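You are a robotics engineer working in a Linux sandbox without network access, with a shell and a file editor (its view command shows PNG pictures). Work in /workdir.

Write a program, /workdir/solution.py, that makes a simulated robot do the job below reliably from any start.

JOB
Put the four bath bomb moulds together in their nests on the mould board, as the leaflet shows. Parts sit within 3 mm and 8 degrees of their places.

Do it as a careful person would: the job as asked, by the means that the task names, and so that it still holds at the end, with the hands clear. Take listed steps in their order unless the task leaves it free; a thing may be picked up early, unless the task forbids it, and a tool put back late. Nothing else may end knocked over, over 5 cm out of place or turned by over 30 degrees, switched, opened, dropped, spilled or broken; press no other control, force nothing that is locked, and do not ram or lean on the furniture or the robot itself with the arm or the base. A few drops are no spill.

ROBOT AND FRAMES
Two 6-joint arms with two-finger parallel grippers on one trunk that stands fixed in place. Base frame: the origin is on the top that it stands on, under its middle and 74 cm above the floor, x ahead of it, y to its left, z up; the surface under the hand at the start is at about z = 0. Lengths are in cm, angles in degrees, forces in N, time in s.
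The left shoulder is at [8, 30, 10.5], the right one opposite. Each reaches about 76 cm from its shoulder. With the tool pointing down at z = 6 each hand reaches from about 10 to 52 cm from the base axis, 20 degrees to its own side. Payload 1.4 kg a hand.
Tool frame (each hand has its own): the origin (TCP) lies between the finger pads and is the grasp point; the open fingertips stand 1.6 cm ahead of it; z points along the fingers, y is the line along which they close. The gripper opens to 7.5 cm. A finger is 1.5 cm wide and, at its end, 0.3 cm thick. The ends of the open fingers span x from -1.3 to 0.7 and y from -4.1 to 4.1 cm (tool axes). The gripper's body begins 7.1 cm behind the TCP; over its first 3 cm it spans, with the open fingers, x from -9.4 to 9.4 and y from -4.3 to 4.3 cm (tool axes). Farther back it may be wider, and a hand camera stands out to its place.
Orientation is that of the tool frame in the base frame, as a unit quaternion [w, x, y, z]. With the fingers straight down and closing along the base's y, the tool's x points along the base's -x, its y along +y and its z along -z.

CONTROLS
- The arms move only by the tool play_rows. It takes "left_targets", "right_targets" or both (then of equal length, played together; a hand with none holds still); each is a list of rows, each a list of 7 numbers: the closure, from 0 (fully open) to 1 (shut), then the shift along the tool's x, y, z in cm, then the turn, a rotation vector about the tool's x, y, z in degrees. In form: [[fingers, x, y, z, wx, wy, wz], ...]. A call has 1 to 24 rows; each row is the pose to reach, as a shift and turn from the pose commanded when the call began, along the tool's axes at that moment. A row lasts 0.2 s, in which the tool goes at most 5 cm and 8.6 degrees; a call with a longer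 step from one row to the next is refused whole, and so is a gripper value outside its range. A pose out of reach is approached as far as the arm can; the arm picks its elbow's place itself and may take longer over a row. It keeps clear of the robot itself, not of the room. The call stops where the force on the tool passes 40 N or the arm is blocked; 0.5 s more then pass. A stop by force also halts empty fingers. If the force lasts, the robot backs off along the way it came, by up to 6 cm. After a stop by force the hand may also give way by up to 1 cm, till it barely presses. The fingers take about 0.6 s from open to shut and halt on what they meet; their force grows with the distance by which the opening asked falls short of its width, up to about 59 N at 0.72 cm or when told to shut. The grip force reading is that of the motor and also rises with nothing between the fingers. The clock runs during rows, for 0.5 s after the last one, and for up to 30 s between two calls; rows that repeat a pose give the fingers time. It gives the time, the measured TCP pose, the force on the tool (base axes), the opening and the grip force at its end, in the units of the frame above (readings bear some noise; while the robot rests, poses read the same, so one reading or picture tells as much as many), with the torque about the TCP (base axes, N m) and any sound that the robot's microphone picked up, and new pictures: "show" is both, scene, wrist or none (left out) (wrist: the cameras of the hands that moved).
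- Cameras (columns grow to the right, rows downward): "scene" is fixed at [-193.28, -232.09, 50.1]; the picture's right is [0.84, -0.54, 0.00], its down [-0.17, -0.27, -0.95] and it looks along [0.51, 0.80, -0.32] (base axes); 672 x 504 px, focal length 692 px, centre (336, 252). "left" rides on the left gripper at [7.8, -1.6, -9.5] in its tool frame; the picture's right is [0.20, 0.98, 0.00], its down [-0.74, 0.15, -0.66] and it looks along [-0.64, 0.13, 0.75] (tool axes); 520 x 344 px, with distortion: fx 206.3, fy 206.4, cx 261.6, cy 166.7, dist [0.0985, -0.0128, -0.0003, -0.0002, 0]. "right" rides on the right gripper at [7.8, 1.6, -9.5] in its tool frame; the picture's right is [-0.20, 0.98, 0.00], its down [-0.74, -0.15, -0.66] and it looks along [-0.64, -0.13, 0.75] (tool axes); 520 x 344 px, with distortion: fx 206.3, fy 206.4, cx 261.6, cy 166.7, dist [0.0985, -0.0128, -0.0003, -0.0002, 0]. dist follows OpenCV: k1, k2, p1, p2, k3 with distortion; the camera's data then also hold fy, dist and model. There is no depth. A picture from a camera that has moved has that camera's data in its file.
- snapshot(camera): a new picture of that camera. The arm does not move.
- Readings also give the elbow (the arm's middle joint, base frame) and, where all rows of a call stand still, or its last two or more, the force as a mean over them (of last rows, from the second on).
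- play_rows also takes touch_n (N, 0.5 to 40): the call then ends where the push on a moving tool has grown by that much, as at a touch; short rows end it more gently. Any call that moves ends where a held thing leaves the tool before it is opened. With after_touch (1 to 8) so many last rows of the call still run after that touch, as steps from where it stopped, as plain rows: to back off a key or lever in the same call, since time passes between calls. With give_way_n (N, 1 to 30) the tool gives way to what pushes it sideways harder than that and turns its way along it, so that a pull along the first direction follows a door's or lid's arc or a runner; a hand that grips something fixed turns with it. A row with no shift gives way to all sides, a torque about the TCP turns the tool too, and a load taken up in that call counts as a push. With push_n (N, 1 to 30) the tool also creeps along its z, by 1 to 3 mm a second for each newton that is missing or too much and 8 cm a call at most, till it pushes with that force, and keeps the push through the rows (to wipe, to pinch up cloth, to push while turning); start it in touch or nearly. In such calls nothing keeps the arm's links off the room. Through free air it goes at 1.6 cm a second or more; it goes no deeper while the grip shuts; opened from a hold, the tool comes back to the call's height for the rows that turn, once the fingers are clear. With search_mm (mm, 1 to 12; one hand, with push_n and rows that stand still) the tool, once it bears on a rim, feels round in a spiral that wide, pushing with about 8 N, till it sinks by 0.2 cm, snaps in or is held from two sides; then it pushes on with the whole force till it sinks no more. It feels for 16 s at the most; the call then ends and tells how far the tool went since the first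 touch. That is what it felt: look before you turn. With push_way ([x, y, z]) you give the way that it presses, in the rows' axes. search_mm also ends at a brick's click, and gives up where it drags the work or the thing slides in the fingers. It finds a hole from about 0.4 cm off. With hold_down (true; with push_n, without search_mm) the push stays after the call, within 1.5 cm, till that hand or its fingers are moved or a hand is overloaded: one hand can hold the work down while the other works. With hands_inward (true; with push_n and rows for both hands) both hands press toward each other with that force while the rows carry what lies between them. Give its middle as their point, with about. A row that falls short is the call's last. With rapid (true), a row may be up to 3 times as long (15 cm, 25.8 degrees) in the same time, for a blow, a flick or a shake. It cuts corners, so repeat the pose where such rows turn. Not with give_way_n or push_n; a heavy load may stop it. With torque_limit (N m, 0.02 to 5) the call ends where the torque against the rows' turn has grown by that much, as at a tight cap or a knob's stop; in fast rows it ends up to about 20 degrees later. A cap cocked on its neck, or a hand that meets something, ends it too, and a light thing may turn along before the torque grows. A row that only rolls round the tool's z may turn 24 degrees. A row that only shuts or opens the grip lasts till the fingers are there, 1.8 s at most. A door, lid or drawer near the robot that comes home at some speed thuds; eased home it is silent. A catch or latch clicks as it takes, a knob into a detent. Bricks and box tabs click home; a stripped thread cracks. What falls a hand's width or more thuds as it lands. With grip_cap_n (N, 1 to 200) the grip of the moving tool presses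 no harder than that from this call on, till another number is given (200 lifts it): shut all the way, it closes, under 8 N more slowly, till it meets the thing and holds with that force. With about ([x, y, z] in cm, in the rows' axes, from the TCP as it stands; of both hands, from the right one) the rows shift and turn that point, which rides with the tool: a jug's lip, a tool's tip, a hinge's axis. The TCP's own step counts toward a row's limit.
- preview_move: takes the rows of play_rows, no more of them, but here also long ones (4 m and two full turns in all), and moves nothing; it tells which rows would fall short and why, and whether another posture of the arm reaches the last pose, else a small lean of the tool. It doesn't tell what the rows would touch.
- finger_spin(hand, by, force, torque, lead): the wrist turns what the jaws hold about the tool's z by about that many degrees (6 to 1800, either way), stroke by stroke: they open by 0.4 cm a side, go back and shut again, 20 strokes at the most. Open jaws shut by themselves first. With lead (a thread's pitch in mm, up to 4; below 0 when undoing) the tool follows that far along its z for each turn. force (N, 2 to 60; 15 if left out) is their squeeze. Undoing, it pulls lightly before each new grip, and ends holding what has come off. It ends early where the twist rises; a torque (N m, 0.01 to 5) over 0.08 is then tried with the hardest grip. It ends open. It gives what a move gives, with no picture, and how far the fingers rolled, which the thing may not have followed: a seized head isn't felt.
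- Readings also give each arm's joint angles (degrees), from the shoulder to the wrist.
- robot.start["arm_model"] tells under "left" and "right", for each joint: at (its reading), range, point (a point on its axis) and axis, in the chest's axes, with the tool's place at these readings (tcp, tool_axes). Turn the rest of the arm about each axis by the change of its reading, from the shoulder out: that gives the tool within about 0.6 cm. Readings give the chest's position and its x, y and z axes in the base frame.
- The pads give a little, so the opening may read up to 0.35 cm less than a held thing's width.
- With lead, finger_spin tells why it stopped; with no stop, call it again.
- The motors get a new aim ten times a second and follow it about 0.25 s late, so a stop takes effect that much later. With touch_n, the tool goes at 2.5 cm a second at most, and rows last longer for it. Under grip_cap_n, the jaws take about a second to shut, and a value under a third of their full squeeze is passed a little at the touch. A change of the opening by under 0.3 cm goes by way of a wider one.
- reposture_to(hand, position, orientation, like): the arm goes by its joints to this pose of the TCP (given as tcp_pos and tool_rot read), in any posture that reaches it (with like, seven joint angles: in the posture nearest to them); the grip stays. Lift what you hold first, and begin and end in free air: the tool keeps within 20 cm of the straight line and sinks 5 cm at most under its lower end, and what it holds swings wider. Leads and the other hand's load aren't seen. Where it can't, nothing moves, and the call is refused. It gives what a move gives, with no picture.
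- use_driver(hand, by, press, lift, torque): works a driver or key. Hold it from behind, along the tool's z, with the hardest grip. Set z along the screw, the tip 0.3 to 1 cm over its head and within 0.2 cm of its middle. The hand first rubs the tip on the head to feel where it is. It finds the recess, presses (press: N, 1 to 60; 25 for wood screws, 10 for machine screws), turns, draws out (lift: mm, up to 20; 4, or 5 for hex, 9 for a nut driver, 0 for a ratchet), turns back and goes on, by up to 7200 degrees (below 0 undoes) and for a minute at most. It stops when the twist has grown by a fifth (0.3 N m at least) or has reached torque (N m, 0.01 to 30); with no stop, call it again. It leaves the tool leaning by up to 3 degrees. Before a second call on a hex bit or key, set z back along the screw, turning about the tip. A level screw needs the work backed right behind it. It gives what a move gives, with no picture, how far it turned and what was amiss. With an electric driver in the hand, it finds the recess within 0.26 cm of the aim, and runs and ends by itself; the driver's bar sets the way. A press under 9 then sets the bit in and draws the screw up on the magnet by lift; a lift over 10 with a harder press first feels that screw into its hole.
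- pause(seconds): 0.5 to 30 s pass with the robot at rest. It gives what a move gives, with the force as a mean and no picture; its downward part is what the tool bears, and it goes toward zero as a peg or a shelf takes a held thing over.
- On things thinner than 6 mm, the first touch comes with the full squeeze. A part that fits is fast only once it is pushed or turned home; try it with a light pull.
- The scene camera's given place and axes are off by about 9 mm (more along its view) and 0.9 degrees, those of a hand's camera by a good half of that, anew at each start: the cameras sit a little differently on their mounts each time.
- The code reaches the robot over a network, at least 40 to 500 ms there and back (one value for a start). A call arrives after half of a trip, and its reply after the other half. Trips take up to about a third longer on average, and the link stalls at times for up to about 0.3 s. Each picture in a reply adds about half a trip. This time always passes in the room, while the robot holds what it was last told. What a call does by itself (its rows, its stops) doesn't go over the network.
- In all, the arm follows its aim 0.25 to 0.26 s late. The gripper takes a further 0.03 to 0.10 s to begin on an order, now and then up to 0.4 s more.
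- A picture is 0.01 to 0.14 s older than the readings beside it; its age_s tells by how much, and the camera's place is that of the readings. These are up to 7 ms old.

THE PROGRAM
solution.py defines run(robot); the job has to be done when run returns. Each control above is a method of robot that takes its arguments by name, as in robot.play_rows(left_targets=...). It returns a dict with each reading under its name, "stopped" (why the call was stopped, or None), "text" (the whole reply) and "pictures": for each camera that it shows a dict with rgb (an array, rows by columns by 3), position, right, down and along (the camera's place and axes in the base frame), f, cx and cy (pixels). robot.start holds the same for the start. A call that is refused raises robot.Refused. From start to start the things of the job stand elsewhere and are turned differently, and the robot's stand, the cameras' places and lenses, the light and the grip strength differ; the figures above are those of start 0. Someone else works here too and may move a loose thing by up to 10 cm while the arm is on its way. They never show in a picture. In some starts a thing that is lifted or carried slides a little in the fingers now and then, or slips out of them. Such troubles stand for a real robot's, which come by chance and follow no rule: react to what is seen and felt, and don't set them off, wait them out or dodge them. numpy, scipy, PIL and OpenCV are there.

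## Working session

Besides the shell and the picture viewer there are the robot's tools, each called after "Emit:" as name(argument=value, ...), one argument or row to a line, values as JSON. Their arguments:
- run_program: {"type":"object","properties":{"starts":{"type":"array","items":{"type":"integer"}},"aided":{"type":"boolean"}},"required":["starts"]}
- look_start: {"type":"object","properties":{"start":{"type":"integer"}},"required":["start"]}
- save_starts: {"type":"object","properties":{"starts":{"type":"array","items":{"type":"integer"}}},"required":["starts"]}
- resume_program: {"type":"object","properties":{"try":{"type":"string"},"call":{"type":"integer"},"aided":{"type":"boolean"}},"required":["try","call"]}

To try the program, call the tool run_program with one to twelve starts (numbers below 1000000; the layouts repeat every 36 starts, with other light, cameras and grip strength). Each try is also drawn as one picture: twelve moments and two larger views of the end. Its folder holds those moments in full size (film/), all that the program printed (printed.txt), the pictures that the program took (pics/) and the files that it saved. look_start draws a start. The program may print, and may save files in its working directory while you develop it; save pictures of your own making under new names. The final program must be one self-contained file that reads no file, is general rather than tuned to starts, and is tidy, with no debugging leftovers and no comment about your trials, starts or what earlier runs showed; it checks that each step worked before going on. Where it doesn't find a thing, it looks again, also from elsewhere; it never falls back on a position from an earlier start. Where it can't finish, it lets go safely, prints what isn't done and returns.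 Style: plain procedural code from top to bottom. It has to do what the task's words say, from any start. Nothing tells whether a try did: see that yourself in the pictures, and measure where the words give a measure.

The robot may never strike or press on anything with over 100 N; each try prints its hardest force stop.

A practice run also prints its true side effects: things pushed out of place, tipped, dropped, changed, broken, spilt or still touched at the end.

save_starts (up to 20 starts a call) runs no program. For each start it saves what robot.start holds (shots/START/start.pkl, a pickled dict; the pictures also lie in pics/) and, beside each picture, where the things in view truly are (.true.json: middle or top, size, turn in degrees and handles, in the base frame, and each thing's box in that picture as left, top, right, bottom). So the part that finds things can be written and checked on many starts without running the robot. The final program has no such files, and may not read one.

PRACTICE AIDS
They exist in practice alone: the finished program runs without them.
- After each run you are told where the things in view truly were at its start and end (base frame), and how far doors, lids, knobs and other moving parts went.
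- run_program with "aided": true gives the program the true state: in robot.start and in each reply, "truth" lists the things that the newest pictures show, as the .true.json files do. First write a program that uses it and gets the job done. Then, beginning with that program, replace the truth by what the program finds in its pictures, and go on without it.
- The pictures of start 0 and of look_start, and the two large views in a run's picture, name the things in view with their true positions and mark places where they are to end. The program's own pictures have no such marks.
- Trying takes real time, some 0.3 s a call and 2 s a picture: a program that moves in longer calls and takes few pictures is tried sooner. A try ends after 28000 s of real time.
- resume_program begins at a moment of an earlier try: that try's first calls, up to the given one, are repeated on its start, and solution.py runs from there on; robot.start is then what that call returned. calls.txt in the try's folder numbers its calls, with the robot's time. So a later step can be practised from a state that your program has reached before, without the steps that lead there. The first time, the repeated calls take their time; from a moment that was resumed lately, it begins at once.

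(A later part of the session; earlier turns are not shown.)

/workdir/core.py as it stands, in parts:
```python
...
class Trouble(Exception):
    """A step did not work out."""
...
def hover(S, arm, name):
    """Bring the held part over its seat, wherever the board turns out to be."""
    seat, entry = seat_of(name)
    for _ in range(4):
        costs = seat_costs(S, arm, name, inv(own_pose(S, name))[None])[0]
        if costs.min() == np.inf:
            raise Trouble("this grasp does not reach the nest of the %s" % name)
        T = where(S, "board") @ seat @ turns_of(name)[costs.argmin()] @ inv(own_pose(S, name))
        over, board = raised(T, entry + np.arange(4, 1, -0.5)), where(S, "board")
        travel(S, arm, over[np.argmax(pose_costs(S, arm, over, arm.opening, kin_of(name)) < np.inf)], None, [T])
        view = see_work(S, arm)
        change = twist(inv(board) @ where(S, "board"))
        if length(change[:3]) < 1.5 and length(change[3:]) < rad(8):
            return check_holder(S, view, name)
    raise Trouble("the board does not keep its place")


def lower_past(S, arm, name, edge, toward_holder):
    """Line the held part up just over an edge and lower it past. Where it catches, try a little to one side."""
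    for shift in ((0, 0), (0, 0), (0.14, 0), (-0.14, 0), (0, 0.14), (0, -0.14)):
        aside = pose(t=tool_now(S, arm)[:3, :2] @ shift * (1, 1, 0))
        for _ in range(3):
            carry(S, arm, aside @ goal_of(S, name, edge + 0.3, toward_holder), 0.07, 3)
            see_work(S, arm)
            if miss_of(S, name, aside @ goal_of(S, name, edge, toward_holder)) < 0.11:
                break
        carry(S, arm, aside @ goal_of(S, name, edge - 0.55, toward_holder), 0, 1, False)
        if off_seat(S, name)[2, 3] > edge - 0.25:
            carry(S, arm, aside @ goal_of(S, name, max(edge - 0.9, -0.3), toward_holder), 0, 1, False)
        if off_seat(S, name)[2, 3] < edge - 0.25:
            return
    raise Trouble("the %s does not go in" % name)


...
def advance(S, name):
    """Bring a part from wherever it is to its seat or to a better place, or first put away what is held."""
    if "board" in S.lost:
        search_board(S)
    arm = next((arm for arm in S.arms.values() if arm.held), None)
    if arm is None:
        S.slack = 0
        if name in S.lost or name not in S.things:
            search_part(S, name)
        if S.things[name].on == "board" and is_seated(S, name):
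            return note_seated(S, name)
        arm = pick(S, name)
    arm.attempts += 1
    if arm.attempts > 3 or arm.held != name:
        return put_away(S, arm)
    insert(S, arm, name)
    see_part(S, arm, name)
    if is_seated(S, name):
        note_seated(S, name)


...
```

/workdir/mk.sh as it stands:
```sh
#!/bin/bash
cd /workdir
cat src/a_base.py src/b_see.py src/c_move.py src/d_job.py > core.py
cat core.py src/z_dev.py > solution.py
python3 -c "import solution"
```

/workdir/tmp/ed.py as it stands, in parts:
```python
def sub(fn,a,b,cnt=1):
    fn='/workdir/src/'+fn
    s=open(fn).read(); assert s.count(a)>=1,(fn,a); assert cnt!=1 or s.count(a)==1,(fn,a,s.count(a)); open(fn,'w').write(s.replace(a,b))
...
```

```bash
cd /workdir && sed -n 381,710p src/b_see.py
```

```text
            score = score + cv2.filter2D(layer, -1, kernel, borderType=cv2.BORDER_CONSTANT)
        i, j = np.unravel_index(score.argmax(), score.shape)
        guesses.append((score[i, j], flat(xs[crop[1]][j], ys[crop[0]][i], 0, yaw)))
    guesses.sort(key=lambda guess: -guess[0])
    distinct = []
    for score, T in guesses:
        if score > 0.1 and all(length(twist(inv(T) @ other) * [1, 1, 1, 1, 1, 8]) > 2.5 for other in distinct):
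            distinct.append(T)
    return distinct[:5]


def locate(S, view, name, guesses, reaches, least_share, least_count=25):
    """Fit a thing from each guess (on, pose, spread) and note the best fit, if it is good.

    Where the thing has not moved since it was last seen, this also sharpens the arm's errors.
    """
    fade_wobble(S, view.arm, view.q)
    before, best = (S.things, S.state, S.cov), None
    for on, T, spread in guesses:
        S.things, S.state, S.cov = (kept.copy() for kept in before)
        set_thing(S, name, on, T, spread)
        fit = fit_edges(S, view, [name], reaches)
        count, share = fit.fits[name]
        if count >= least_count and share > least_share and fit.surprise < 35:
            least_share, best = share, (S.things, fit.state, fit.cov)
            C = in_camera(S, view, name, fit.state)
            if share > 0.9:
                break
    S.things, S.state, S.cov = before
    if best is None:
        return False
    if name in S.things and S.things[name].on == best[0][name].on:
        change = inv(in_camera(S, view, name)) @ C
        rest = 0 if family_of(name) == "round" else wrap(yaw_of(change), period_of(name))
        alike = flat(0, 0, 0, rest - yaw_of(change))
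        start = S.state.copy()
        start[S.slots[name]] = twist(nudge(start[S.slots[name]]) @ change @ alike)
        if length(change[:3, 3]) < 8 and abs(rest) < 0.3:
            fit = fit_edges(S, view, [name], (3, 2, 2), start)
            if fit.fits[name][1] > least_share - 0.1 and fit.surprise < 25:
                S.state, S.cov = fit.state, fit.cov
                return True
    S.things, S.state, S.cov = best
    return True


def find_board(S, view):
    bare = not any(thing.on == "board" for thing in S.things.values())
    guesses = [("table", T, (3, 0.03, 0.05, 8)) for T in board_guesses(S, view)]
    return locate(S, view, "board", guesses, (10, 8, 6, 4, 3, 2, 2), 0.85 if bare else 0.75, 170 if bare else 80)


def level_grid(xs, ys, yaws):
    x, y, yaw = np.reshape(np.meshgrid(xs, ys, yaws), (3, -1))
    return flat(x, y, 0, yaw)


def best_pose(S, views, marks, poses, handicaps=0):
    """Among and near these poses, the one that puts its points on their marks best, and its score.

    A mark is a set of points and, for each picture, a map of where they should show.
    """
    for step in (0.8, 0.5, 0.25, 0):
        scores = -handicaps
        for points, maps in marks:
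            marked, shown = 0, 0.3
            for view, image in zip(views, maps):
                uv = pixels(view.arm.lens, apply(inv(camera_pose(S, view)) @ poses, points))
                marked, shown = marked + sample(image * view.free, uv), shown + sample(np.float32(view.free), uv)
            scores = scores + (marked / shown).sum(1)
        best, steps, handicaps = poses[scores.argmax()], np.arange(-3, 4) * step, 0
        poses = best @ level_grid(steps, steps, steps / 20)
    return best, scores.max()


def find_leaflet(S):
    """Find the leaflet by its coloured drawings. Its frame is at the middle of its foot."""
    views, marks = [view for view in S.views if camera_pose(S, view)[0, 2] > 0.2], []
    for family, spots in DRAWINGS.items():
        left, up = np.transpose(spots)
        marks.append((vector(up * np.sin(LEAFLET_TILT), left, up * np.cos(LEAFLET_TILT)),
                      [cv2.GaussianBlur(np.float32(colour_mask(view, family, 0.04)), (0, 0), 3) for view in views]))
    poses = level_grid(np.arange(28, 56, 1.5), np.arange(-60, 45, 1.2), 0) if S.leaflet is None else S.leaflet[None]
    best, score = best_pose(S, views, marks, poses)
    if score > 3.5:
        S.leaflet = best
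    return score > 3.5


def find_pan(S, views, guess):
    """Fit the rim of a pan to the dark lines in pictures. Where it does not show, the guess stands."""
    side = vector(np.linspace(-0.9, 0.9, 10), 1.0)
    rim = np.c_[np.vstack([side, -side, side[:, ::-1], -side[:, ::-1]]) * PAN_HALF, np.full(40, PAN_RIM - 0.2)]
    maps = []
    for view in views:
        camera = camera_pose(S, view)
        on_board = mask_of(view.arm.lens, lambda rays: abs(apply(
            inv(where(S, "board")), on_level(camera, rays, BOARD_TOP))[:, :2]).max(1) < 9.3)
        maps.append((cv2.GaussianBlur(dark_lines(view, 9), (0, 0), 2) - 0.15) * ~on_board)
    moves = level_grid(np.arange(-14, 15) * 0.7, np.arange(-14, 15) * 0.7, rad([-8, -4, 0, 4, 8]))
    best, score = best_pose(S, views, [(rim, maps)], guess @ moves, length(twist(moves) * [1, 1, 1, 1, 1, 8]) / 2)
    return best if score > 1.5 else guess


def off_rim(pan, points):
    """How far points are outside the rim of a pan; below 0 inside."""
    return (abs(apply(inv(pan), points)[..., :2]) - PAN_HALF).max(-1)


def silhouette(lens, name, C, origin=(0, 0), size=None):
    mask = np.zeros((size or lens.size)[::-1], np.uint8)
    for outer, _, low, high, *_ in SHAPES[name].prisms:
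        rings = vector(outer[:, 0], outer[:, 1], np.array([[low], [high]]))
        uv = np.int32(8 * (pixels(lens, apply(C, rings)) - origin))
        for ring in uv:
            cv2.fillPoly(mask, [ring], 1, shift=3)
        for side in np.stack([uv[0], uv[1], np.roll(uv[1], 1, 0), np.roll(uv[0], 1, 0)], 1):
            cv2.fillConvexPoly(mask, side, 1, shift=3)
    return mask > 0


def find_blobs(S, view, family, known=(), level=2.0):
    """Patches of a family's colour at about a level, apart from the parts that are held, seated or known."""
    lens, camera = view.arm.lens, camera_pose(S, view)
    free = view.free & ~mask_of(lens, lambda rays: hidden_by_scenery(S, camera[:3, 3], on_level(camera, rays, level)))
    for name, thing in S.things.items():
        if name != "board" and (thing.on == view.arm.hand or name in S.done or name in known):
            C, margin = in_camera(S, view, name), 5 if thing.on != "table" else 9
            if C[2, 3] > 3:
                free &= cv2.dilate(silhouette(lens, name, C).astype(np.uint8), np.ones((margin, margin))) == 0
    mask = cv2.morphologyEx((colour_mask(view, family) & free).astype(np.uint8), cv2.MORPH_CLOSE, np.ones((3, 3)))
    for other in HUE:
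        if other != family:
            free &= ~colour_mask(view, other)
    blobs = []
    for contour in cv2.findContours(mask, cv2.RETR_EXTERNAL, cv2.CHAIN_APPROX_SIMPLE)[0]:
        if cv2.contourArea(contour) > 100:
            filled = cv2.drawContours(np.zeros_like(mask), [contour], -1, 1, -1)
            filled = cv2.morphologyEx(filled, cv2.MORPH_OPEN, np.ones((3, 3))) > 0
            if filled.sum() > 100:
                blobs.append(make_blob(view, camera, filled, free, level))
    return [blob for blob in blobs if blob.reach < 60 and 3 < blob.area < 70]


def make_blob(view, camera, mask, free, level):
    """A patch cut out of a picture, with the mask of where it could have shown and how whole it is."""
    lens, (x, y, w, h) = view.arm.lens, cv2.boundingRect(mask.astype(np.uint8))
    pad = max(w, h) // 2
    window = np.s_[y:y + h + 2 * pad, x:x + w + 2 * pad]
    blob = Record(view=view, camera=camera, origin=(x - pad, y - pad), ray=lens.rays[mask].mean(0),
                  mask=np.pad(mask, pad)[window], free=np.pad(free | mask, pad)[window],
                  rays=np.pad(lens.rays, ((pad, pad), (pad, pad), (0, 0)), "edge")[window])
    blob.whole = blob.free[cv2.dilate(blob.mask.astype(np.uint8), np.ones((5, 5))) > blob.mask].mean()
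    blob.at = on_level(camera, blob.ray[None], level)[0]
    blob.reach = length(blob.at - camera[:3, 3])
    blob.area = mask.sum() * (blob.reach / lens.focal[0]) ** 2 / length(blob.ray) ** 3
    return blob


def draw_on(blob, name, T):
    """What would show of a part at T in a blob's window: its mask, the share of it and the overlap."""
    drawn = silhouette(blob.view.arm.lens, name, inv(blob.camera) @ T, blob.origin, blob.mask.shape[::-1])
    shown = drawn & blob.free
    return shown, shown.sum() / (drawn.sum() + 1), (shown & blob.mask).sum() / (shown | blob.mask).sum()


def on_level(camera, rays, z):
    """Where rays of a camera meet a level plane; those that miss it end far off."""
    ways = rays @ camera[:3, :3].T
    return camera[:3, 3] + ways * ((z - camera[2, 3]) / np.minimum(ways[:, 2], -0.05))[:, None]


def match_upright(blob, name):
    """How well an upright part covers a blob at each turn: a list of (overlap, pose), the best first."""
    camera, period, matches = blob.camera, period_of(name), []
    height = (PAN_FLOOR + HEIGHT[kind_of(name)]) / 2
    aim, middle = (on_level(camera, blob.ray[None], z)[0] for z in (0.0, height))
    for yaw in np.arange(0, period - 0.01, rad(12 + 20 * (period < 0.6))):
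        for _ in range(3 if matches else 5):
            T = flat(*middle, yaw) @ inv(middle_of(name))
            shown, share, overlap = draw_on(blob, name, T)
            if shown.sum() < 20:
                return sorted(matches, key=lambda match: -match[0])
            way = middle - camera[:3, 3]
            way += (aim - on_level(camera, blob.rays[shown].mean(0)[None], 0.0)[0]) * -way[2] / camera[2, 3]
            scale = np.sqrt(shown.sum() / blob.mask.sum()) * (1 - 0.5 / np.sqrt(blob.mask.sum()))
            level = np.clip(camera[2, 3] + scale * way[2], height - 1.0, height + 1.5)
            middle = camera[:3, 3] + way * (level - camera[2, 3]) / way[2]
        if share > 0.6:
            matches.append((overlap, T))
    return sorted(matches, key=lambda match: -match[0])


def find_parts(S, view, wanted, least_whole=0.5):
    """Look for upright loose parts in a picture and note those found. Gives their names."""
    found, camera = [], camera_pose(S, view)
    wanted = [name for name in wanted if name not in S.done and name not in S.astray]
    for family in sorted({family_of(name) for name in wanted}):
        loose = [name for name in kin_of(family) if name not in S.done and name != view.arm.held]
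        offers = []
        for blob in find_blobs(S, view, family):
            if blob.whole < least_whole:
                continue
            matches = {name: match_upright(blob, name) for name in loose}
            best = max([match[0][0] for match in matches.values() if match], default=0)
            offers += [(match[0][0], name, match, blob) for name, match in matches.items()
                       if match and match[0][0] > max(0.74, best - 0.02) and name in wanted]
        taken = []
        for best, name, matches, blob in sorted(offers, key=lambda offer: -offer[0]):
            if name in found or any(blob is other for other in taken):
                continue
            poses = []
            for overlap, T in matches:
                if overlap > best - 0.04 and all(abs(wrap(yaw_of(T) - yaw_of(other), period_of(name)))
                                                 > rad(20) for other in poses):
                    way = apply(T, [(0, 0, 2)])[0] - camera[:3, 3]
                    poses.append(pose(t=way * (PAN_FLOOR / 2 - T[2, 3]) / way[2]) @ T)
            guesses = [("table", T, (1.5, 0.22, 0.1, 12)) for T in poses[:3]]
            if locate(S, view, name, guesses, (6, 5, 4, 3, 2, 2), 0.58, 35):
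                found.append(name)
                taken.append(blob)
    return found


def find_in_seat(S, view, name):
    """Look whether a part has come to stand in its seat."""
    guesses = [("board", seat_of(name)[0], (0.12, 0.3, 2, 3))]
    ready = holder_of(name) in S.done or not holder_of(name)
    return ready and locate(S, view, name, guesses, (4, 3, 2, 2), 0.72, 50)


def find_stray(S, view, name, spot):
    """Of the patches of a part's colour that no other part accounts for, the one nearest to a spot."""
    blobs = find_blobs(S, view, family_of(name), [other for other in kin_of(name) if other != name], spot[2])
    return min(blobs, key=lambda blob: length(blob.at - spot), default=None)


def meeting_point(eyes, points):
    """The point nearest to the lines from the eyes through the points."""
    ways = np.subtract(points, eyes) / length(np.subtract(points, eyes))[:, None]
    across = 1.003 * np.eye(3) - ways[:, :, None] * ways[:, None]
    return np.linalg.solve(across.sum(0), np.einsum("kij,kj->i", across, points))


def stances_of(name):
    """Poses of a part about its middle that cover all the ways it can lie."""
    tilts = (0, 22, 45, 68, 90) + (107, 130, 155, 180) * (len(flips_of(name)) == 1)
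    return [pose(turn(2, heading) @ turn(1, tilt) @ turn(2, roll)) @ inv(middle_of(name)) for tilt in rad(tilts)
            for heading in np.linspace(0, 2 * np.pi, int(1 + 19 * np.sin(tilt)), endpoint=False)
            for roll in np.linspace(0, period_of(name), int(np.ceil(period_of(name) / rad(31))), endpoint=False)]


def match_stances(blobs, name):
    """How well a part covers its blobs from several sides in each stance: (overlap, pose), the best first."""
    eyes, matches = [blob.camera[:3, 3] for blob in blobs], []
    centre = meeting_point(eyes, [blob.at for blob in blobs])
    for stance in stances_of(name):
        middles, overlaps = [centre] * len(blobs), [0] * len(blobs)
        for _, (k, blob) in product(range(3), enumerate(blobs)):
            shown, share, overlaps[k] = draw_on(blob, name, pose(t=middles[k]) @ stance)
            if share > 0.1:
                depth = (centre - eyes[k]) @ blob.camera[:3, 2]
                middles[k] = middles[k] + blob.camera[:3, :3] @ (blob.ray - blob.rays[shown].mean(0)) * depth
        matches.append((np.mean(overlaps), pose(t=meeting_point(eyes, middles)) @ stance))
    return sorted(matches, key=lambda match: -match[0])


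def right_way_round(S, view, name):
    """Evidence, from -1 to 1, that a cup's end in sight is as expected: darker inside the rim only if open."""
    C, outline = in_camera(S, view, name), outline_of(family_of(name))
    rings = np.array([grow(outline, 0.22), grow(outline, -0.3)])
    rings = np.hstack([rings + s * (np.roll(rings, 1, 1) - rings) for s in (0.25, 0.5, 0.75)])
    for z, sign in ((0, -1), (HEIGHT["cup"], 1)):
        eye = inv(C)[:3, 3] - (0, 0, z)
        uv = pixels(view.arm.lens, apply(C, vector(rings[..., 0], rings[..., 1], z)))
        rim, inside = sample(view.image.mean(2), uv) + 5
        shown = sample(view.free.astype(np.uint8), uv).all(0)
        if sign * eye[2] > 0.2 * length(eye) and shown.mean() > 0.3:
            return sign * np.clip(np.median(abs(np.log(inside / rim))[shown]) / 0.1 - 1.8, -1, 1)
    return 0


def fit_stance(S, views, name, T):
    """Fit a part's edges in several pictures: its pose, the points that fit, those in sight and a score."""
    before, slot = (S.things, S.state, S.cov), S.slots[name]
    S.things, S.state, S.cov = (kept.copy() for kept in before)
    for reaches, spread in (((8, 6, 4, 3, 3), (0.5, 0.5, 8, 10)), ((5, 3, 2, 2), (0.1, 0.1, 1.5, 1.5))):
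        set_thing(S, name, "table", T, spread)
        good = count = evidence = 0
        for view in views:
            loosen(S, name, (0.2, 0.2, 0.5, 0.5))
            fit = fit_edges(S, view, [name], reaches)
            S.state[slot], S.cov[slot, slot] = fit.state[slot], fit.cov[slot, slot]
            good, count = good + np.prod(fit.fits[name]), count + fit.fits[name][0]
            evidence += right_way_round(S, view, name) if kind_of(name) == "cup" else 0
        T = where(S, name)
    S.things, S.state, S.cov = before
    return T, good, count, good - 0.6 * count + 20 * evidence


def cocked_poses(S, name):
    """Poses of a part that has caught on the way into its seat. A plunger may even lie across the mouth."""
    seat, entry = seat_of(name)
    tilts = [(0, 1), (16, 6), (32, 10)] + [(50, 12), (70, 12)] * (kind_of(name) == "plunger")
    return [where(S, "board") @ seat @ flat(0, 0, entry + max(0.8 - rad(tilt), 0.05), heading)
            @ pose(turn(1, rad(tilt))) @ flat(0, 0, -0.8, -heading) for tilt, count in tilts
            for heading in np.arange(count) * 2 * np.pi / count]


def find_stance(S, name, views, blobs, guesses):
    """Work out from pictures from several sides how a part lies, and note it."""
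    matches = [T for overlap, T in match_stances(blobs, name)[:18] if overlap > 0.6] if len(blobs) > 1 else []
    fits = [fit_stance(S, views, name, T) for T in matches + guesses]
    T, good, count, _ = max(fits, key=lambda fit: fit[3], default=(None, 0, 0, 0))
    if good < max(0.45 * count, 60):
        return False
    T = min((T @ flip for flip in flips_of(name)), key=tilt_of)
    board = where(S, "board")
    if length((T @ middle_of(name) - board @ seat_of(name)[0])[:2, 3]) < 2.5:
        set_thing(S, name, "board", inv(board) @ T, (0.3, 0.3, 2, 2))
    else:
        set_thing(S, name, "table", T, (0.3, 0.3, 2, 2))
    S.astray.add(name)
    if tilt_of(T) < rad(4) and T[2, 3] < PAN_FLOOR + 0.4:
        S.astray.remove(name)
    return True
```

```bash
cd /workdir/tmp && cp -r ../src src_v29 && cat > p60.py <<'EOF'
from ed import *
sub('d_job.py','''        if costs.min() == np.inf:
            raise Trouble("this grasp''','''        if costs.min() == np.inf:
            arm.attempts += 2
            raise Trouble("this grasp''')
sub('d_job.py','''            return
    raise Trouble("the %s does not go in" % name)''','''            return
    arm.attempts += 1
    raise Trouble("the %s does not go in" % name)''')
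EOF
cat ed.py | head -20; python3 p60.py; cd .. && ./mk.sh && awk 'length>118{print FILENAME": "FNR": "length}' core.py; cat > tmp/unused.py <<'EOF'
import ast,re,collections
src=open('/workdir/core.py').read(); t=ast.parse(src)
names=collections.Counter(n.id for n in ast.walk(t) if isinstance(n,ast.Name) and isinstance(n.ctx,ast.Load))
for n in t.body:
    if isinstance(n,(ast.FunctionDef,ast.ClassDef)) and not names[n.name]: print('unused def',n.name)
    if isinstance(n,ast.Assign):
        for x in ast.walk(n.targets[0]):
            if isinstance(x,ast.Name) and not names[x.id]: print('unused const',x.id)
    if isinstance(n,(ast.Import,ast.ImportFrom)):
        for a in n.names:
            if not names[a.asname or a.name]: print('unused import',a.name)
for f in ast.walk(t):
    if isinstance(f,ast.FunctionDef):
        ld={n.id for n in ast.walk(f) if isinstance(n,ast.Name) and isinstance(n.ctx,ast.Load)}
        st={n.id for n in ast.walk(f) if isinstance(n,ast.Name) and isinstance(n.ctx,ast.Store)}|{a.arg for a in f.args.args}
        u=st-ld-{'_'}
        if u: print(f.name,u)
print(re.findall(r'#.*',src)[:40])
EOF
python3 tmp/unused.py; grep -n "open(\|truth\|pickle\|sleep" core.py
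```

```text
def sub(fn,a,b,cnt=1):
    fn='/workdir/src/'+fn
    s=open(fn).read(); assert s.count(a)>=1,(fn,a); assert cnt!=1 or s.count(a)==1,(fn,a,s.count(a)); open(fn,'w').write(s.replace(a,b))
def func(fn,name,new):
    import re
    fn='/workdir/src/'+fn
    s=open(fn).read(); m=re.search(r'^def %s\(.*?(?=^\S|\Z)(?<!\A)'%name,s,re.S|re.M)
    i=s.index('def %s('%name) if s.startswith('def %s('%name) else s.index('\ndef %s('%name)+1
    m=re.compile(r'\n\n\n(?=\S)|\n*\Z').search(s,i)
    open(fn,'w').write(s[:i]+new.strip('\n')+(s[m.start():] if new.strip() else s[m.end():]))
unused def run
['# The moulds, as seen from above with the board upright as in the leaflet.', '# The two pans, which lie on either side in front of the leaflet.', '# The coloured drawings on the leaflet: to the left of its middle, and up along its face.', "# The arm and the gripper. A finger's y is counted outward from its pad.", '# What the filter holds for an arm: joint offsets, sag, tool offset and a passing wobble.', '# How many pixels away edges are sought, round by round, for a thing whose pose is only roughly known.', '# ---------------------------------------------------------------- poses', '# ---------------------------------------------------------------- shapes', '# ---------------------------------------------------------------- the arms', '# ---------------------------------------------------------------- what is known', '# ---------------------------------------------------------------- pictures', '# ---------------------------------------------------------------- fitting known shapes', '# ---------------------------------------------------------------- finding things', '# ---------------------------------------------------------------- keeping clear', '# ----------------------------------------------------------------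 moving', '# ---------------------------------------------------------------- looking round', '# ---------------------------------------------------------------- planning grasps', '# ---------------------------------------------------------------- picking', '# ---------------------------------------------------------------- placing', '# ---------------------------------------------------------------- the job']
```

```bash
cd /workdir && cp core.py solution.py && ls runs | sed 's/.*start//' | sort -n | uniq | tr '\n' ' '
```

```text
0 1 2 3 8 9 14 16 17 20 22 25 37 40 41 42 43 46 47 48 49 51 52 54 55 56 57 59 60 62 63 64 65 66 67 68 69 70 71 72 73 74 75 80 81 86 89 94 97 99 103 107 108 109 112 113 114 115 118 119 120 121 123 124 126 
```

Emit:
run_program(
  starts=[127,128,129,131,132,134,136,137,140,146,150,153],
  aided=false,
)

```text
start 127: the program ran to its end; ended at 617 s after 342 calls; force stops 0; side effects: none; picture: runs/030_start127/film.png
truly, at the start (base frame, cm): mould board middle [19.5, 6.0, 0.9], turned 169.0 degrees; heart mould base middle [51.3, 35.2, 0.7], turned -62.0 degrees; heart mould sleeve middle [24.6, -35.3, 2.2], turned 78.0 degrees; heart mould plunger middle [37.8, -4.3, 2.7], turned -32.0 degrees; star mould base middle [13.3, -22.1, 0.7], turned -41.0 degrees; star mould sleeve middle [36.1, 33.4, 2.6], turned 145.0 degrees; star mould plunger middle [28.2, 46.9, 2.7], turned 1.0 degrees; round mould cup middle [38.4, 22.2, 2.6], turned -67.0 degrees; round mould plunger middle [27.8, -15.8, 3.1], turned -78.0 degrees; hexagon mould cup middle [11.1, -11.4, 2.2], turned -33.0 degrees; hexagon mould plunger middle [38.0, 12.2, 2.7], turned 14.0 degrees; sleeve pan middle [32.4, 29.5, 0.6], turned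 -90.0 degrees; plunger pan middle [32.4, -17.5, 0.6], turned -90.0 degrees; red hose plug middle [37.2, 51.0, 4.5], turned -90.0 degrees; mould leaflet middle [52.9, 6.0, 13.3], turned -90.0 degrees; blue hose plug middle [37.2, 56.5, 4.5], turned -90.0 degrees
truly, at the end (base frame, cm): mould board middle [19.5, 6.0, 0.9], turned 169.0 degrees; heart mould sleeve middle [22.8, 1.1, 3.4], turned 169.0 degrees; heart mould plunger middle [22.8, 1.1, 5.3], turned 169.0 degrees; star mould sleeve middle [14.2, 2.6, 3.4], turned 97.0 degrees; star mould plunger middle [14.5, 2.5, 5.3], turned -119.0 degrees; round mould cup middle [24.5, 9.2, 3.4], turned -137.0 degrees; round mould plunger middle [24.5, 9.2, 5.3], turned -59.0 degrees; hexagon mould cup middle [16.0, 10.8, 3.4], turned 50.0 degrees; hexagon mould plunger middle [16.1, 10.9, 5.3], turned -10.0 degrees; red air hose middle [24.1, 60.0, 1.1]; red hose plug middle [37.2, 51.0, 4.5], turned -90.0 degrees; blue air hose middle [27.6, 60.5, 1.5]; blue hose plug middle [37.2, 56.5, 4.5], turned -90.0 degrees; blue hose plug middle [37.2, 64.5, 4.5], turned -90.0 degrees; sleeve pan middle [32.4, 29.5, 0.6], turned -90.0 degrees; red hose plug middle [37.2, 69.0, 4.5], turned -90.0 degrees
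All four moulds are put together.

start 128: the program ran to its end; ended at 592 s after 329 calls; force stops 0; side effects: none; picture: runs/030_start128/film.png
truly, at the start (base frame, cm): mould board middle [33.4, -19.0, 0.9], turned -90.0 degrees; heart mould sleeve middle [17.8, -51.1, 2.2], turned 127.0 degrees; heart mould plunger middle [16.3, -25.8, 2.7], turned 5.0 degrees; star mould base middle [34.0, -63.4, 0.7], turned -167.0 degrees; star mould sleeve middle [22.7, 19.4, 2.2], turned -117.0 degrees; star mould plunger middle [33.0, 17.9, 2.7], turned -34.0 degrees; round mould cup middle [14.6, -2.8, 2.2], turned 107.0 degrees; round mould plunger middle [45.2, -55.0, 2.7], turned 4.0 degrees; hexagon mould cup middle [29.1, -44.0, 2.6], turned 120.0 degrees; hexagon mould plunger middle [48.3, 9.1, 2.7], turned -160.0 degrees; blue hose plug middle [37.2, 31.5, 4.5], turned -90.0 degrees; red hose plug middle [37.2, 26.0, 4.5], turned -90.0 degrees; blue air hose middle [27.6, 35.5, 1.5]; red air hose middle [24.1, 35.0, 1.1]; blue hose plug middle [37.2, 39.5, 4.5], turned -90.0 degrees; mould leaflet middle [52.9, -19.0, 13.3], turned -90.0 degrees
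truly, at the end (base frame, cm): mould board middle [33.4, -19.0, 0.9], turned -90.0 degrees; heart mould sleeve middle [37.6, -14.7, 3.4], turned -91.0 degrees; heart mould plunger middle [37.6, -14.7, 5.3], turned -91.0 degrees; star mould sleeve middle [37.8, -23.5, 3.4], turned -162.0 degrees; round mould cup middle [29.4, -14.8, 3.4], turned 76.0 degrees; round mould plunger middle [29.4, -14.8, 5.3], turned 65.0 degrees; hexagon mould cup middle [29.3, -23.3, 3.4], turned -150.0 degrees; hexagon mould plunger middle [29.3, -23.3, 5.3], turned 151.0 degrees; plunger pan middle [32.4, -42.5, 0.6], turned -90.0 degrees; bath bomb press middle [47.1, 48.0, 14.4], turned -90.0 degrees
All four moulds are put together.

start 129: the program ran to its end; ended at 563 s after 316 calls; force stops 0; side effects: none; picture: runs/030_start129/film.png
truly, at the start (base frame, cm): mould board middle [33.4, -19.0, 0.9], turned -90.0 degrees; heart mould base middle [12.3, -1.6, 0.7], turned -29.0 degrees; heart mould sleeve middle [11.7, -52.3, 2.2], turned 159.0 degrees; heart mould plunger middle [19.6, -13.2, 2.7], turned 164.0 degrees; star mould base middle [37.2, -61.9, 0.7], turned -138.0 degrees; star mould sleeve middle [27.6, 19.6, 2.2], turned -115.0 degrees; star mould plunger middle [30.7, 10.1, 3.1], turned 138.0 degrees; round mould cup middle [34.6, -2.5, 2.6], turned 13.0 degrees; round mould plunger middle [19.7, -39.5, 2.7], turned 170.0 degrees; hexagon mould cup middle [38.0, -49.3, 2.6], turned -75.0 degrees; hexagon mould plunger middle [25.1, 1.7, 3.1], turned -94.0 degrees; blue hose plug middle [37.2, 31.5, 4.5], turned -90.0 degrees; red hose plug middle [37.2, 26.0, 4.5], turned -90.0 degrees; blue air hose middle [27.6, 35.5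, 1.5]; blue hose plug middle [37.2, 39.5, 4.5], turned -90.0 degrees; red air hose middle [24.1, 35.0, 1.1]
truly, at the end (base frame, cm): mould board middle [33.4, -19.0, 0.9], turned -90.0 degrees; heart mould sleeve middle [37.7, -14.8, 3.4], turned -90.0 degrees; heart mould plunger middle [37.7, -14.8, 5.3], turned -90.0 degrees; star mould sleeve middle [37.8, -23.4, 3.4], turned -162.0 degrees; star mould plunger middle [37.7, -23.3, 5.3], turned 54.0 degrees; round mould cup middle [29.4, -14.7, 3.4], turned 43.0 degrees; round mould plunger middle [29.4, -14.7, 5.3], turned -70.0 degrees; hexagon mould cup middle [29.3, -23.3, 3.4], turned -30.0 degrees; hexagon mould plunger middle [29.3, -23.3, 5.3], turned -150.0 degrees; yellow air hose middle [26.4, 52.5, 1.4]; red air hose middle [24.1, 35.0, 1.1]; blue air hose middle [27.6, 35.5, 1.5]; plunger pan middle [32.4, -42.5, 0.6], turned -90.0 degrees; yellow hose plug middle [37.2, 56.5, 4.5], turned -90.0 degrees; black hose plug middle [37.2, 61.5, 4.5], turned -90.0 degrees; blue hose plug middle [37.2, 31.5, 4.5], turned -90.0 degrees
All four moulds are put together.

start 131: the program ran to its end; ended at 636 s after 355 calls; force stops 0; side effects: none; picture: runs/030_start131/film.png
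truly, at the start (base frame, cm): mould board middle [33.4, 11.0, 0.9], turned -90.0 degrees; heart mould base middle [33.8, 28.6, 1.1], turned -23.0 degrees; heart mould sleeve middle [26.0, -28.7, 2.2], turned -45.0 degrees; heart mould plunger middle [26.7, -12.3, 3.1], turned -20.0 degrees; star mould base middle [17.3, -21.6, 0.7], turned 139.0 degrees; star mould sleeve middle [50.6, 43.5, 2.2], turned -114.0 degrees; star mould plunger middle [18.5, 44.7, 2.7], turned 110.0 degrees; round mould cup middle [38.0, 41.3, 2.6], turned -90.0 degrees; hexagon mould cup middle [35.2, -19.8, 2.6], turned -173.0 degrees; hexagon mould plunger middle [16.0, 24.3, 2.7], turned -26.0 degrees; sleeve pan middle [32.4, 34.5, 0.6], turned -90.0 degrees; mould leaflet middle [52.9, 11.0, 13.3], turned -90.0 degrees; plunger pan middle [32.4, -12.5, 0.6], turned -90.0 degrees; red hose plug middle [37.2, 56.0, 4.5], turned -90.0 degrees; blue hose plug middle [37.2, 61.5, 4.5], turned -90.0 degrees; blue air hose middle [27.6, 65.5, 1.5]
truly, at the end (base frame, cm): mould board middle [33.4, 11.0, 0.9], turned -90.0 degrees; heart mould sleeve middle [37.6, 15.3, 3.4], turned -90.0 degrees; heart mould plunger middle [37.7, 15.3, 5.3], turned -90.0 degrees; star mould sleeve middle [37.8, 6.7, 3.4], turned -90.0 degrees; star mould plunger middle [37.7, 6.8, 5.3], turned -18.0 degrees; round mould cup middle [29.4, 15.3, 3.4], turned -94.0 degrees; round mould plunger middle [29.4, 15.3, 5.3], turned 28.0 degrees; hexagon mould cup middle [29.4, 6.7, 3.4], turned -149.0 degrees; hexagon mould plunger middle [29.4, 6.8, 5.3], turned -89.0 degrees; red hose plug middle [37.2, 56.0, 4.5], turned -90.0 degrees; red air hose middle [24.1, 65.0, 1.1]; blue air hose middle [27.6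, 65.5, 1.5]; sleeve pan middle [32.4, 34.5, 0.6], turned -90.0 degrees; blue hose plug middle [37.2, 61.5, 4.5], turned -90.0 degrees; blue hose plug middle [37.2, 69.5, 4.5], turned -90.0 degrees; red hose plug middle [37.2, 74.0, 4.5], turned -90.0 degrees
All four moulds are put together.

start 132: the program ran to its end; ended at 640 s after 316 calls; force stops 0; side effects: none; picture: runs/030_start132/film.png
truly, at the start (base frame, cm): mould board middle [33.4, -19.0, 0.9], turned -90.0 degrees; heart mould base middle [15.7, -6.8, 0.7], turned -72.0 degrees; heart mould sleeve middle [11.5, -51.0, 2.2], turned 125.0 degrees; heart mould plunger middle [27.3, -34.3, 3.1], turned 155.0 degrees; star mould base middle [32.8, -48.2, 1.1], turned -15.0 degrees; star mould sleeve middle [27.6, 21.0, 2.2], turned -58.0 degrees; round mould cup middle [25.5, 6.5, 2.6], turned -84.0 degrees; round mould plunger middle [53.0, -47.9, 2.7], turned -124.0 degrees; hexagon mould cup middle [35.1, -61.5, 2.2], turned -77.0 degrees; hexagon mould plunger middle [18.4, -22.9, 2.7], turned -106.0 degrees; blue hose plug middle [37.2, 31.5, 4.5], turned -90.0 degrees; red hose plug middle [37.2, 26.0, 4.5], turned -90.0 degrees; blue air hose middle [27.6, 35.5, 1.5]; red air hose middle [24.1, 35.0, 1.1]; blue hose plug middle [37.2, 39.5, 4.5], turned -90.0 degrees; mould leaflet middle [52.9, -19.0, 13.3], turned -90.0 degrees
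truly, at the end (base frame, cm): mould board middle [33.4, -19.0, 0.9], turned -90.0 degrees; heart mould sleeve middle [37.6, -14.7, 3.4], turned -89.0 degrees; heart mould plunger middle [37.6, -14.7, 5.3], turned -90.0 degrees; star mould base middle [37.5, -23.2, 1.9], turned 54.0 degrees; star mould sleeve middle [37.7, -23.3, 3.4], turned -90.0 degrees; star mould plunger middle [37.5, -23.4, 5.3], turned 126.0 degrees; round mould cup middle [29.3, -14.7, 3.4], turned -113.0 degrees; round mould plunger middle [29.3, -14.7, 5.3], turned -94.0 degrees; hexagon mould cup middle [29.4, -23.2, 3.4], turned -30.0 degrees; hexagon mould plunger middle [29.4, -23.3, 5.3], turned -91.0 degrees; red air hose middle [24.1, 35.0, 1.1]; plunger pan middle [32.4, -42.5, 0.6], turned -90.0 degrees; bath bomb press middle [47.1, 48.0, 14.4], turned -90.0 degrees
All four moulds are put together.

start 134: the program ran to its end; ended at 1006 s after 493 calls; force stops 0; side effects: none; picture: runs/030_start134/film.png
truly, at the start (base frame, cm): mould board middle [32.6, -29.4, 0.9], turned -90.0 degrees; heart mould base middle [47.3, 1.3, 0.7], turned -128.0 degrees; heart mould sleeve middle [12.5, -43.0, 2.2], turned 42.0 degrees; heart mould plunger middle [52.4, -57.2, 2.7], turned 37.0 degrees; star mould base middle [37.5, -60.4, 1.1], turned 174.0 degrees; star mould sleeve middle [28.6, 10.2, 2.2], turned -2.0 degrees; star mould plunger middle [10.9, 1.0, 2.7], turned 9.0 degrees; round mould cup middle [8.6, -14.0, 2.2], turned -135.0 degrees; round mould plunger middle [17.9, -56.2, 2.7], turned -139.0 degrees; hexagon mould cup middle [21.9, -69.2, 2.2], turned -175.0 degrees; hexagon mould plunger middle [34.5, -10.7, 3.1], turned -91.0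 degrees; blue hose plug middle [37.2, 29.5, 4.5], turned -90.0 degrees; red hose plug middle [37.2, 34.0, 4.5], turned -90.0 degrees; blue air hose middle [27.6, 25.5, 1.5]; mould leaflet middle [52.9, -29.0, 13.3], turned -90.0 degrees; blue hose plug middle [37.2, 21.5, 4.5], turned -90.0 degrees
truly, at the end (base frame, cm): mould board middle [32.6, -29.5, 0.9], turned -91.0 degrees; heart mould sleeve middle [36.8, -25.2, 3.4], turned -89.0 degrees; star mould sleeve middle [37.0, -33.8, 3.4], turned -91.0 degrees; round mould cup middle [28.7, -25.1, 3.4], turned -20.0 degrees; round mould plunger middle [28.7, -25.1, 5.3], turned -78.0 degrees; hexagon mould cup middle [28.5, -33.7, 3.4], turned -151.0 degrees; hexagon mould plunger middle [28.5, -33.7, 5.3], turned -150.0 degrees; plunger pan middle [32.4, -52.5, 0.6], turned -90.0 degrees; bath bomb press middle [47.1, 38.0, 14.4], turned -90.0 degrees; mould leaflet middle [52.9, -29.0, 13.3], turned -90.0 degrees
heart sleeve: the right arm would come too near the robot's body
round cup: the right arm stopped: stopped in row 13 (right hand): the held thing left the tool; the commanded pose is now the measured one
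All four moulds are put together.

start 136: the program ran to its end; ended at 733 s after 403 calls; force stops 0; side effects: none; picture: runs/030_start136/film.png
truly, at the start (base frame, cm): mould board middle [31.7, 3.2, 0.9], turned -91.0 degrees; heart mould sleeve middle [28.1, -27.8, 2.6], turned -79.0 degrees; heart mould plunger middle [37.8, -15.1, 3.1], turned -141.0 degrees; star mould base middle [41.7, -38.9, 0.7], turned -119.0 degrees; star mould sleeve middle [26.9, 31.3, 2.6], turned -65.0 degrees; star mould plunger middle [13.5, 6.0, 2.7], turned 179.0 degrees; round mould cup middle [38.0, 31.3, 2.6], turned -90.0 degrees; round mould plunger middle [18.3, -39.4, 2.7], turned -175.0 degrees; hexagon mould cup middle [13.0, -16.8, 2.2], turned -53.0 degrees; sleeve pan middle [32.4, 24.5, 0.6], turned -90.0 degrees; plunger pan middle [32.2, -21.9, 0.6], turned -91.0 degrees; red hose plug middle [37.2, 46.0, 4.5], turned -90.0 degrees; blue hose plug middle [37.2, 51.5, 4.5], turned -90.0 degrees; red air hose middle [24.1, 55.0, 1.1]; mould leaflet middle [53.2, -0.4, 13.3], turned -89.0 degrees; bath bomb press middle [47.1, 68.0, 14.4], turned -90.0 degrees
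truly, at the end (base frame, cm): mould board middle [31.7, 3.2, 0.9], turned -91.0 degrees; heart mould base middle [36.1, 7.4, 1.9], turned -91.0 degrees; heart mould sleeve middle [36.1, 7.4, 3.4], turned -91.0 degrees; heart mould plunger middle [36.1, 7.4, 5.3], turned -91.0 degrees; star mould sleeve middle [36.2, -1.2, 3.4], turned -91.0 degrees; star mould plunger middle [36.1, -1.2, 5.3], turned -163.0 degrees; round mould cup middle [27.8, 7.6, 3.4], turned -120.0 degrees; hexagon mould cup middle [27.8, -1.0, 3.4], turned -30.0 degrees; hexagon mould plunger middle [27.8, -1.1, 5.3], turned 30.0 degrees; sleeve pan middle [32.4, 24.5, 0.6], turned -90.0 degrees; plunger pan middle [32.2, -21.9, 0.6], turned -91.0 degrees; bath bomb press middle [47.1, 68.0, 14.4], turned -90.0 degrees
All four moulds are put together.

start 137: the program ran to its end; ended at 546 s after 314 calls; force stops 0; side effects: none; picture: runs/030_start137/film.png
truly, at the start (base frame, cm): mould board middle [32.3, -30.2, 0.9], turned -86.0 degrees; heart mould base middle [21.5, 11.3, 0.7], turned 25.0 degrees; heart mould sleeve middle [20.7, -69.1, 2.2], turned 92.0 degrees; heart mould plunger middle [6.8, -47.1, 2.7], turned -99.0 degrees; star mould base middle [14.6, -25.2, 0.7], turned -168.0 degrees; star mould sleeve middle [56.8, 1.7, 2.2], turned 37.0 degrees; star mould plunger middle [37.5, 2.6, 3.1], turned -27.0 degrees; round mould cup middle [27.8, -7.6, 2.6], turned -121.0 degrees; round mould plunger middle [15.7, -44.0, 2.7], turned 115.0 degrees; hexagon mould cup middle [45.4, -63.5, 2.2], turned -40.0 degrees; hexagon mould plunger middle [15.3, -0.1, 2.7], turned -85.0 degrees; blue hose plug middle [37.2, 29.5, 4.5], turned -90.0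 degrees; red hose plug middle [37.2, 34.0, 4.5], turned -90.0 degrees; blue air hose middle [27.6, 25.5, 1.5]; blue hose plug middle [37.2, 21.5, 4.5], turned -90.0 degrees; mould leaflet middle [52.9, -29.0, 13.3], turned -90.0 degrees
truly, at the end (base frame, cm): mould board middle [32.3, -30.2, 0.9], turned -86.0 degrees; heart mould base middle [36.2, -25.7, 1.9], turned -87.0 degrees; heart mould sleeve middle [36.2, -25.7, 3.4], turned -87.0 degrees; heart mould plunger middle [36.2, -25.7, 5.3], turned -87.0 degrees; star mould base middle [37.0, -34.2, 1.9], turned -86.0 degrees; star mould sleeve middle [36.9, -34.1, 3.4], turned -14.0 degrees; star mould plunger middle [36.9, -34.3, 5.3], turned -86.0 degrees; round mould cup middle [28.0, -26.2, 3.4], turned -115.0 degrees; round mould plunger middle [28.0, -26.2, 5.3], turned -150.0 degrees; hexagon mould cup middle [28.7, -34.7, 3.4], turned -26.0 degrees; hexagon mould plunger middle [28.7, -34.7, 5.3], turned -146.0 degrees; yellow air hose middle [26.4, 42.5, 1.4]; black hose plug middle [37.2, 51.5, 4.5], turned -90.0 degrees; plunger pan middle [32.4, -52.5, 0.6], turned -90.0 degrees; red air hose middle [24.1, 25.0, 1.1]; blue air hose middle [27.6, 25.5, 1.5]
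All four moulds are put together.

start 140: the program ran to its end; ended at 766 s after 358 calls; force stops 0; side effects: none; picture: runs/030_start140/film.png
truly, at the start (base frame, cm): mould board middle [33.4, 11.0, 0.9], turned -90.0 degrees; heart mould base middle [35.7, 27.2, 1.1], turned -59.0 degrees; heart mould sleeve middle [48.7, -16.8, 2.2], turned 79.0 degrees; heart mould plunger middle [37.7, -9.5, 3.1], turned -140.0 degrees; star mould base middle [13.3, -12.5, 0.7], turned 2.0 degrees; star mould sleeve middle [28.1, 33.3, 2.6], turned -7.0 degrees; star mould plunger middle [16.1, 13.1, 2.7], turned 71.0 degrees; round mould cup middle [15.6, 29.2, 2.2], turned -111.0 degrees; round mould plunger middle [16.8, 3.7, 2.7], turned 151.0 degrees; hexagon mould cup middle [27.0, -17.6, 2.6], turned -10.0 degrees; hexagon mould plunger middle [24.9, 51.4, 2.7], turned 66.0 degrees; sleeve pan middle [32.4, 34.5, 0.6], turned -90.0 degrees; plunger pan middle [32.1, -16.3, 0.6], turned -90.0 degrees; mould leaflet middle [52.9, 11.0, 13.3], turned -90.0 degrees; red hose plug middle [37.2, 56.0, 4.5], turned -90.0 degrees; blue hose plug middle [37.2, 61.5, 4.5], turned -90.0 degrees
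truly, at the end (base frame, cm): mould board middle [33.4, 11.0, 0.9], turned -90.0 degrees; heart mould sleeve middle [37.6, 15.4, 3.4], turned -90.0 degrees; heart mould plunger middle [37.6, 15.3, 5.3], turned -90.0 degrees; star mould sleeve middle [37.8, 6.8, 3.4], turned -18.0 degrees; star mould plunger middle [37.7, 6.8, 5.3], turned 54.0 degrees; round mould cup middle [29.4, 15.3, 3.4], turned -137.0 degrees; round mould plunger middle [29.4, 15.2, 5.3], turned -178.0 degrees; hexagon mould cup middle [29.4, 6.8, 3.4], turned -30.0 degrees; hexagon mould plunger middle [29.4, 6.8, 5.3], turned -30.0 degrees; red hose plug middle [37.2, 56.0, 4.5], turned -90.0 degrees; red air hose middle [24.1, 65.0, 1.1]; sleeve pan middle [32.4, 34.5, 0.6], turned -90.0 degrees; blue air hose middle [27.6, 65.5, 1.5]; blue hose plug middle [37.2, 61.5, 4.5], turned -90.0 degrees; blue hose plug middle [37.2, 69.5, 4.5], turned -90.0 degrees; red hose plug middle [37.2, 74.0, 4.5], turned -90.0 degrees
round cup: the left arm would come too near the robot's body
All four moulds are put together.

start 146: the program ran to its end; ended at 853 s after 387 calls; force stops 0; side effects: none; picture: runs/030_start146/film.png
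truly, at the start (base frame, cm): mould board middle [33.4, 1.0, 0.9], turned -90.0 degrees; heart mould sleeve middle [46.5, -29.0, 2.2], turned 0.0 degrees; heart mould plunger middle [17.1, -3.3, 2.7], turned 164.0 degrees; star mould sleeve middle [19.6, 36.1, 2.2], turned -99.0 degrees; star mould plunger middle [33.7, 21.2, 3.1], turned -33.0 degrees; round mould cup middle [29.1, 31.5, 2.6], turned 68.0 degrees; round mould plunger middle [31.6, -18.0, 3.1], turned -161.0 degrees; hexagon mould cup middle [37.0, -36.5, 2.2], turned -92.0 degrees; hexagon mould plunger middle [28.5, 39.8, 2.7], turned 18.0 degrees; sleeve pan middle [32.4, 24.5, 0.6], turned -90.0 degrees; plunger pan middle [32.4, -22.5, 0.6], turned -90.0 degrees; red hose plug middle [37.2, 46.0, 4.5], turned -90.0 degrees; blue hose plug middle [37.2, 51.5, 4.5], turned -90.0 degrees; mould leaflet middle [52.9, 1.0, 13.3], turned -90.0 degrees; red air hose middle [24.1, 55.0, 1.1]; bath bomb press middle [47.1, 68.0, 14.4], turned -90.0 degrees
truly, at the end (base frame, cm): mould board middle [33.4, 1.0, 0.9], turned -90.0 degrees; heart mould sleeve middle [37.6, 5.3, 3.4], turned -89.0 degrees; heart mould plunger middle [37.6, 5.2, 5.3], turned -89.0 degrees; star mould sleeve middle [37.8, -3.4, 3.4], turned -162.0 degrees; star mould plunger middle [37.9, -3.3, 5.3], turned -90.0 degrees; round mould cup middle [29.4, 5.3, 3.4], turned 66.0 degrees; round mould plunger middle [29.4, 5.3, 5.3], turned -132.0 degrees; hexagon mould cup middle [29.4, -3.2, 3.4], turned -29.0 degrees; hexagon mould plunger middle [29.4, -3.2, 5.3], turned -29.0 degrees; plunger pan middle [32.4, -22.5, 0.6], turned -90.0 degrees; sleeve pan middle [32.4, 24.5, 0.6], turned -90.0 degrees; bath bomb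 press middle [47.1, 68.0, 14.4], turned -90.0 degrees
All four moulds are put together.

start 150: the program ran to its end; ended at 938 s after 455 calls; force stops 0; side effects: none; picture: runs/030_start150/film.png
truly, at the start (base frame, cm): mould board middle [33.4, 1.0, 0.9], turned -90.0 degrees; heart mould sleeve middle [9.8, -14.1, 2.2], turned -60.0 degrees; heart mould plunger middle [16.6, -4.0, 2.7], turned -8.0 degrees; star mould base middle [37.9, -29.4, 1.1], turned 126.0 degrees; star mould sleeve middle [10.2, 16.9, 2.2], turned 162.0 degrees; star mould plunger middle [38.1, 17.6, 3.1], turned -110.0 degrees; round mould cup middle [27.2, 18.2, 2.6], turned 7.0 degrees; round mould plunger middle [54.0, -26.2, 2.7], turned 92.0 degrees; hexagon mould cup middle [20.8, -39.4, 2.2], turned 7.0 degrees; hexagon mould plunger middle [18.7, 8.2, 2.7], turned -3.0 degrees; sleeve pan middle [32.4, 24.5, 0.6], turned -90.0 degrees; plunger pan middle [32.4, -22.5, 0.6], turned -90.0 degrees; red hose plug middle [37.2, 46.0, 4.5], turned -90.0 degrees; blue hose plug middle [37.2, 51.5, 4.5], turned -90.0 degrees; blue air hose middle [27.6, 55.5, 1.5]; mould leaflet middle [52.9, 1.0, 13.3], turned -90.0 degrees
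truly, at the end (base frame, cm): mould board middle [33.4, 1.0, 0.9], turned -90.0 degrees; heart mould base middle [37.6, 5.2, 1.9], turned -90.0 degrees; heart mould sleeve middle [37.6, 5.2, 3.4], turned -89.0 degrees; star mould sleeve middle [37.8, -3.5, 3.4], turned -162.0 degrees; star mould plunger middle [37.9, -3.4, 5.3], turned -90.0 degrees; round mould cup middle [29.3, 5.3, 3.4], turned -21.0 degrees; hexagon mould cup middle [29.4, -3.3, 3.4], turned 91.0 degrees; hexagon mould plunger middle [29.5, -3.4, 5.3], turned -29.0 degrees; sleeve pan middle [32.4, 24.5, 0.6], turned -90.0 degrees; bath bomb press middle [47.1, 68.0, 14.4], turned -90.0 degrees; plunger pan middle [32.4, -22.5, 0.6], turned -90.0 degrees
round plunger: the round plunger does not go down
round plunger: the round plunger does not go down
round plunger: the round plunger does not go down
All four moulds are put together.

start 153: the program ran to its end; ended at 692 s after 389 calls; force stops 0; side effects: none; picture: runs/030_start153/film.png
truly, at the start (base frame, cm): mould board middle [33.4, 1.0, 0.9], turned -90.0 degrees; heart mould base middle [15.0, 31.8, 0.7], turned -109.0 degrees; heart mould sleeve middle [26.7, -29.4, 2.6], turned -50.0 degrees; heart mould plunger middle [12.3, -11.5, 2.7], turned 15.0 degrees; star mould base middle [35.2, -22.9, 1.1], turned -33.0 degrees; star mould sleeve middle [51.7, 29.8, 2.2], turned 8.0 degrees; star mould plunger middle [31.6, 40.0, 2.7], turned -145.0 degrees; round mould cup middle [26.0, 32.2, 2.6], turned 10.0 degrees; round mould plunger middle [16.0, -3.3, 2.7], turned 117.0 degrees; hexagon mould cup middle [31.7, -41.4, 2.2], turned -5.0 degrees; hexagon mould plunger middle [35.7, 28.2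, 3.1], turned 56.0 degrees; sleeve pan middle [32.4, 24.5, 0.6], turned -90.0 degrees; plunger pan middle [32.4, -22.5, 0.6], turned -90.0 degrees; red hose plug middle [37.2, 46.0, 4.5], turned -90.0 degrees; blue hose plug middle [37.2, 51.5, 4.5], turned -90.0 degrees; blue air hose middle [27.6, 55.5, 1.5]
truly, at the end (base frame, cm): mould board middle [33.4, 1.0, 0.9], turned -90.0 degrees; heart mould base middle [37.6, 5.2, 1.9], turned -90.0 degrees; heart mould sleeve middle [37.5, 5.2, 3.4], turned -90.0 degrees; heart mould plunger middle [37.5, 5.2, 5.3], turned -90.0 degrees; star mould sleeve middle [37.8, -3.2, 3.4], turned -90.0 degrees; star mould plunger middle [37.5, -3.3, 5.3], turned 126.0 degrees; round mould cup middle [29.4, 5.3, 3.4], turned -78.0 degrees; round mould plunger middle [29.4, 5.3, 5.3], turned 149.0 degrees; hexagon mould cup middle [29.4, -3.3, 3.4], turned 31.0 degrees; hexagon mould plunger middle [29.5, -3.3, 5.3], turned 31.0 degrees; red air hose middle [24.1, 55.0, 1.1]; blue air hose middle [27.6, 55.5, 1.5]; red hose plug middle [37.2, 46.0, 4.5], turned -90.0 degrees; blue hose plug middle [37.2, 51.5, 4.5], turned -90.0 degrees; blue hose plug middle [37.2, 59.5, 4.5], turned -90.0 degrees; red hose plug middle [37.2, 64.0, 4.5], turned -90.0 degrees
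heart base: lost sight of the heart base
hexagon plunger: lost sight of the hexagon plunger
All four moulds are put together.
```

```bash
cd /workdir && ls runs/030_start150 runs/030_start150/film && ls runs/030_start150/pics | tail -8 && python3 -c "
from PIL import Image
print(Image.open('runs/030_start150/film.png').size)"
```

```text
runs/030_start150:
calls.txt
film
film.png
pics
printed.txt
solution.py

runs/030_start150/film:
00_0s.png
01_42s.png
02_76s.png
03_123s.png
04_170s.png
05_237s.png
06_298s.png
07_410s.png
08_509s.png
09_703s.png
10_824s.png
11_938s.png
491_right.json
491_right.png
497_right.json
497_right.png
501_right.json
501_right.png
504_right.json
504_right.png
(1280, 1000)
```

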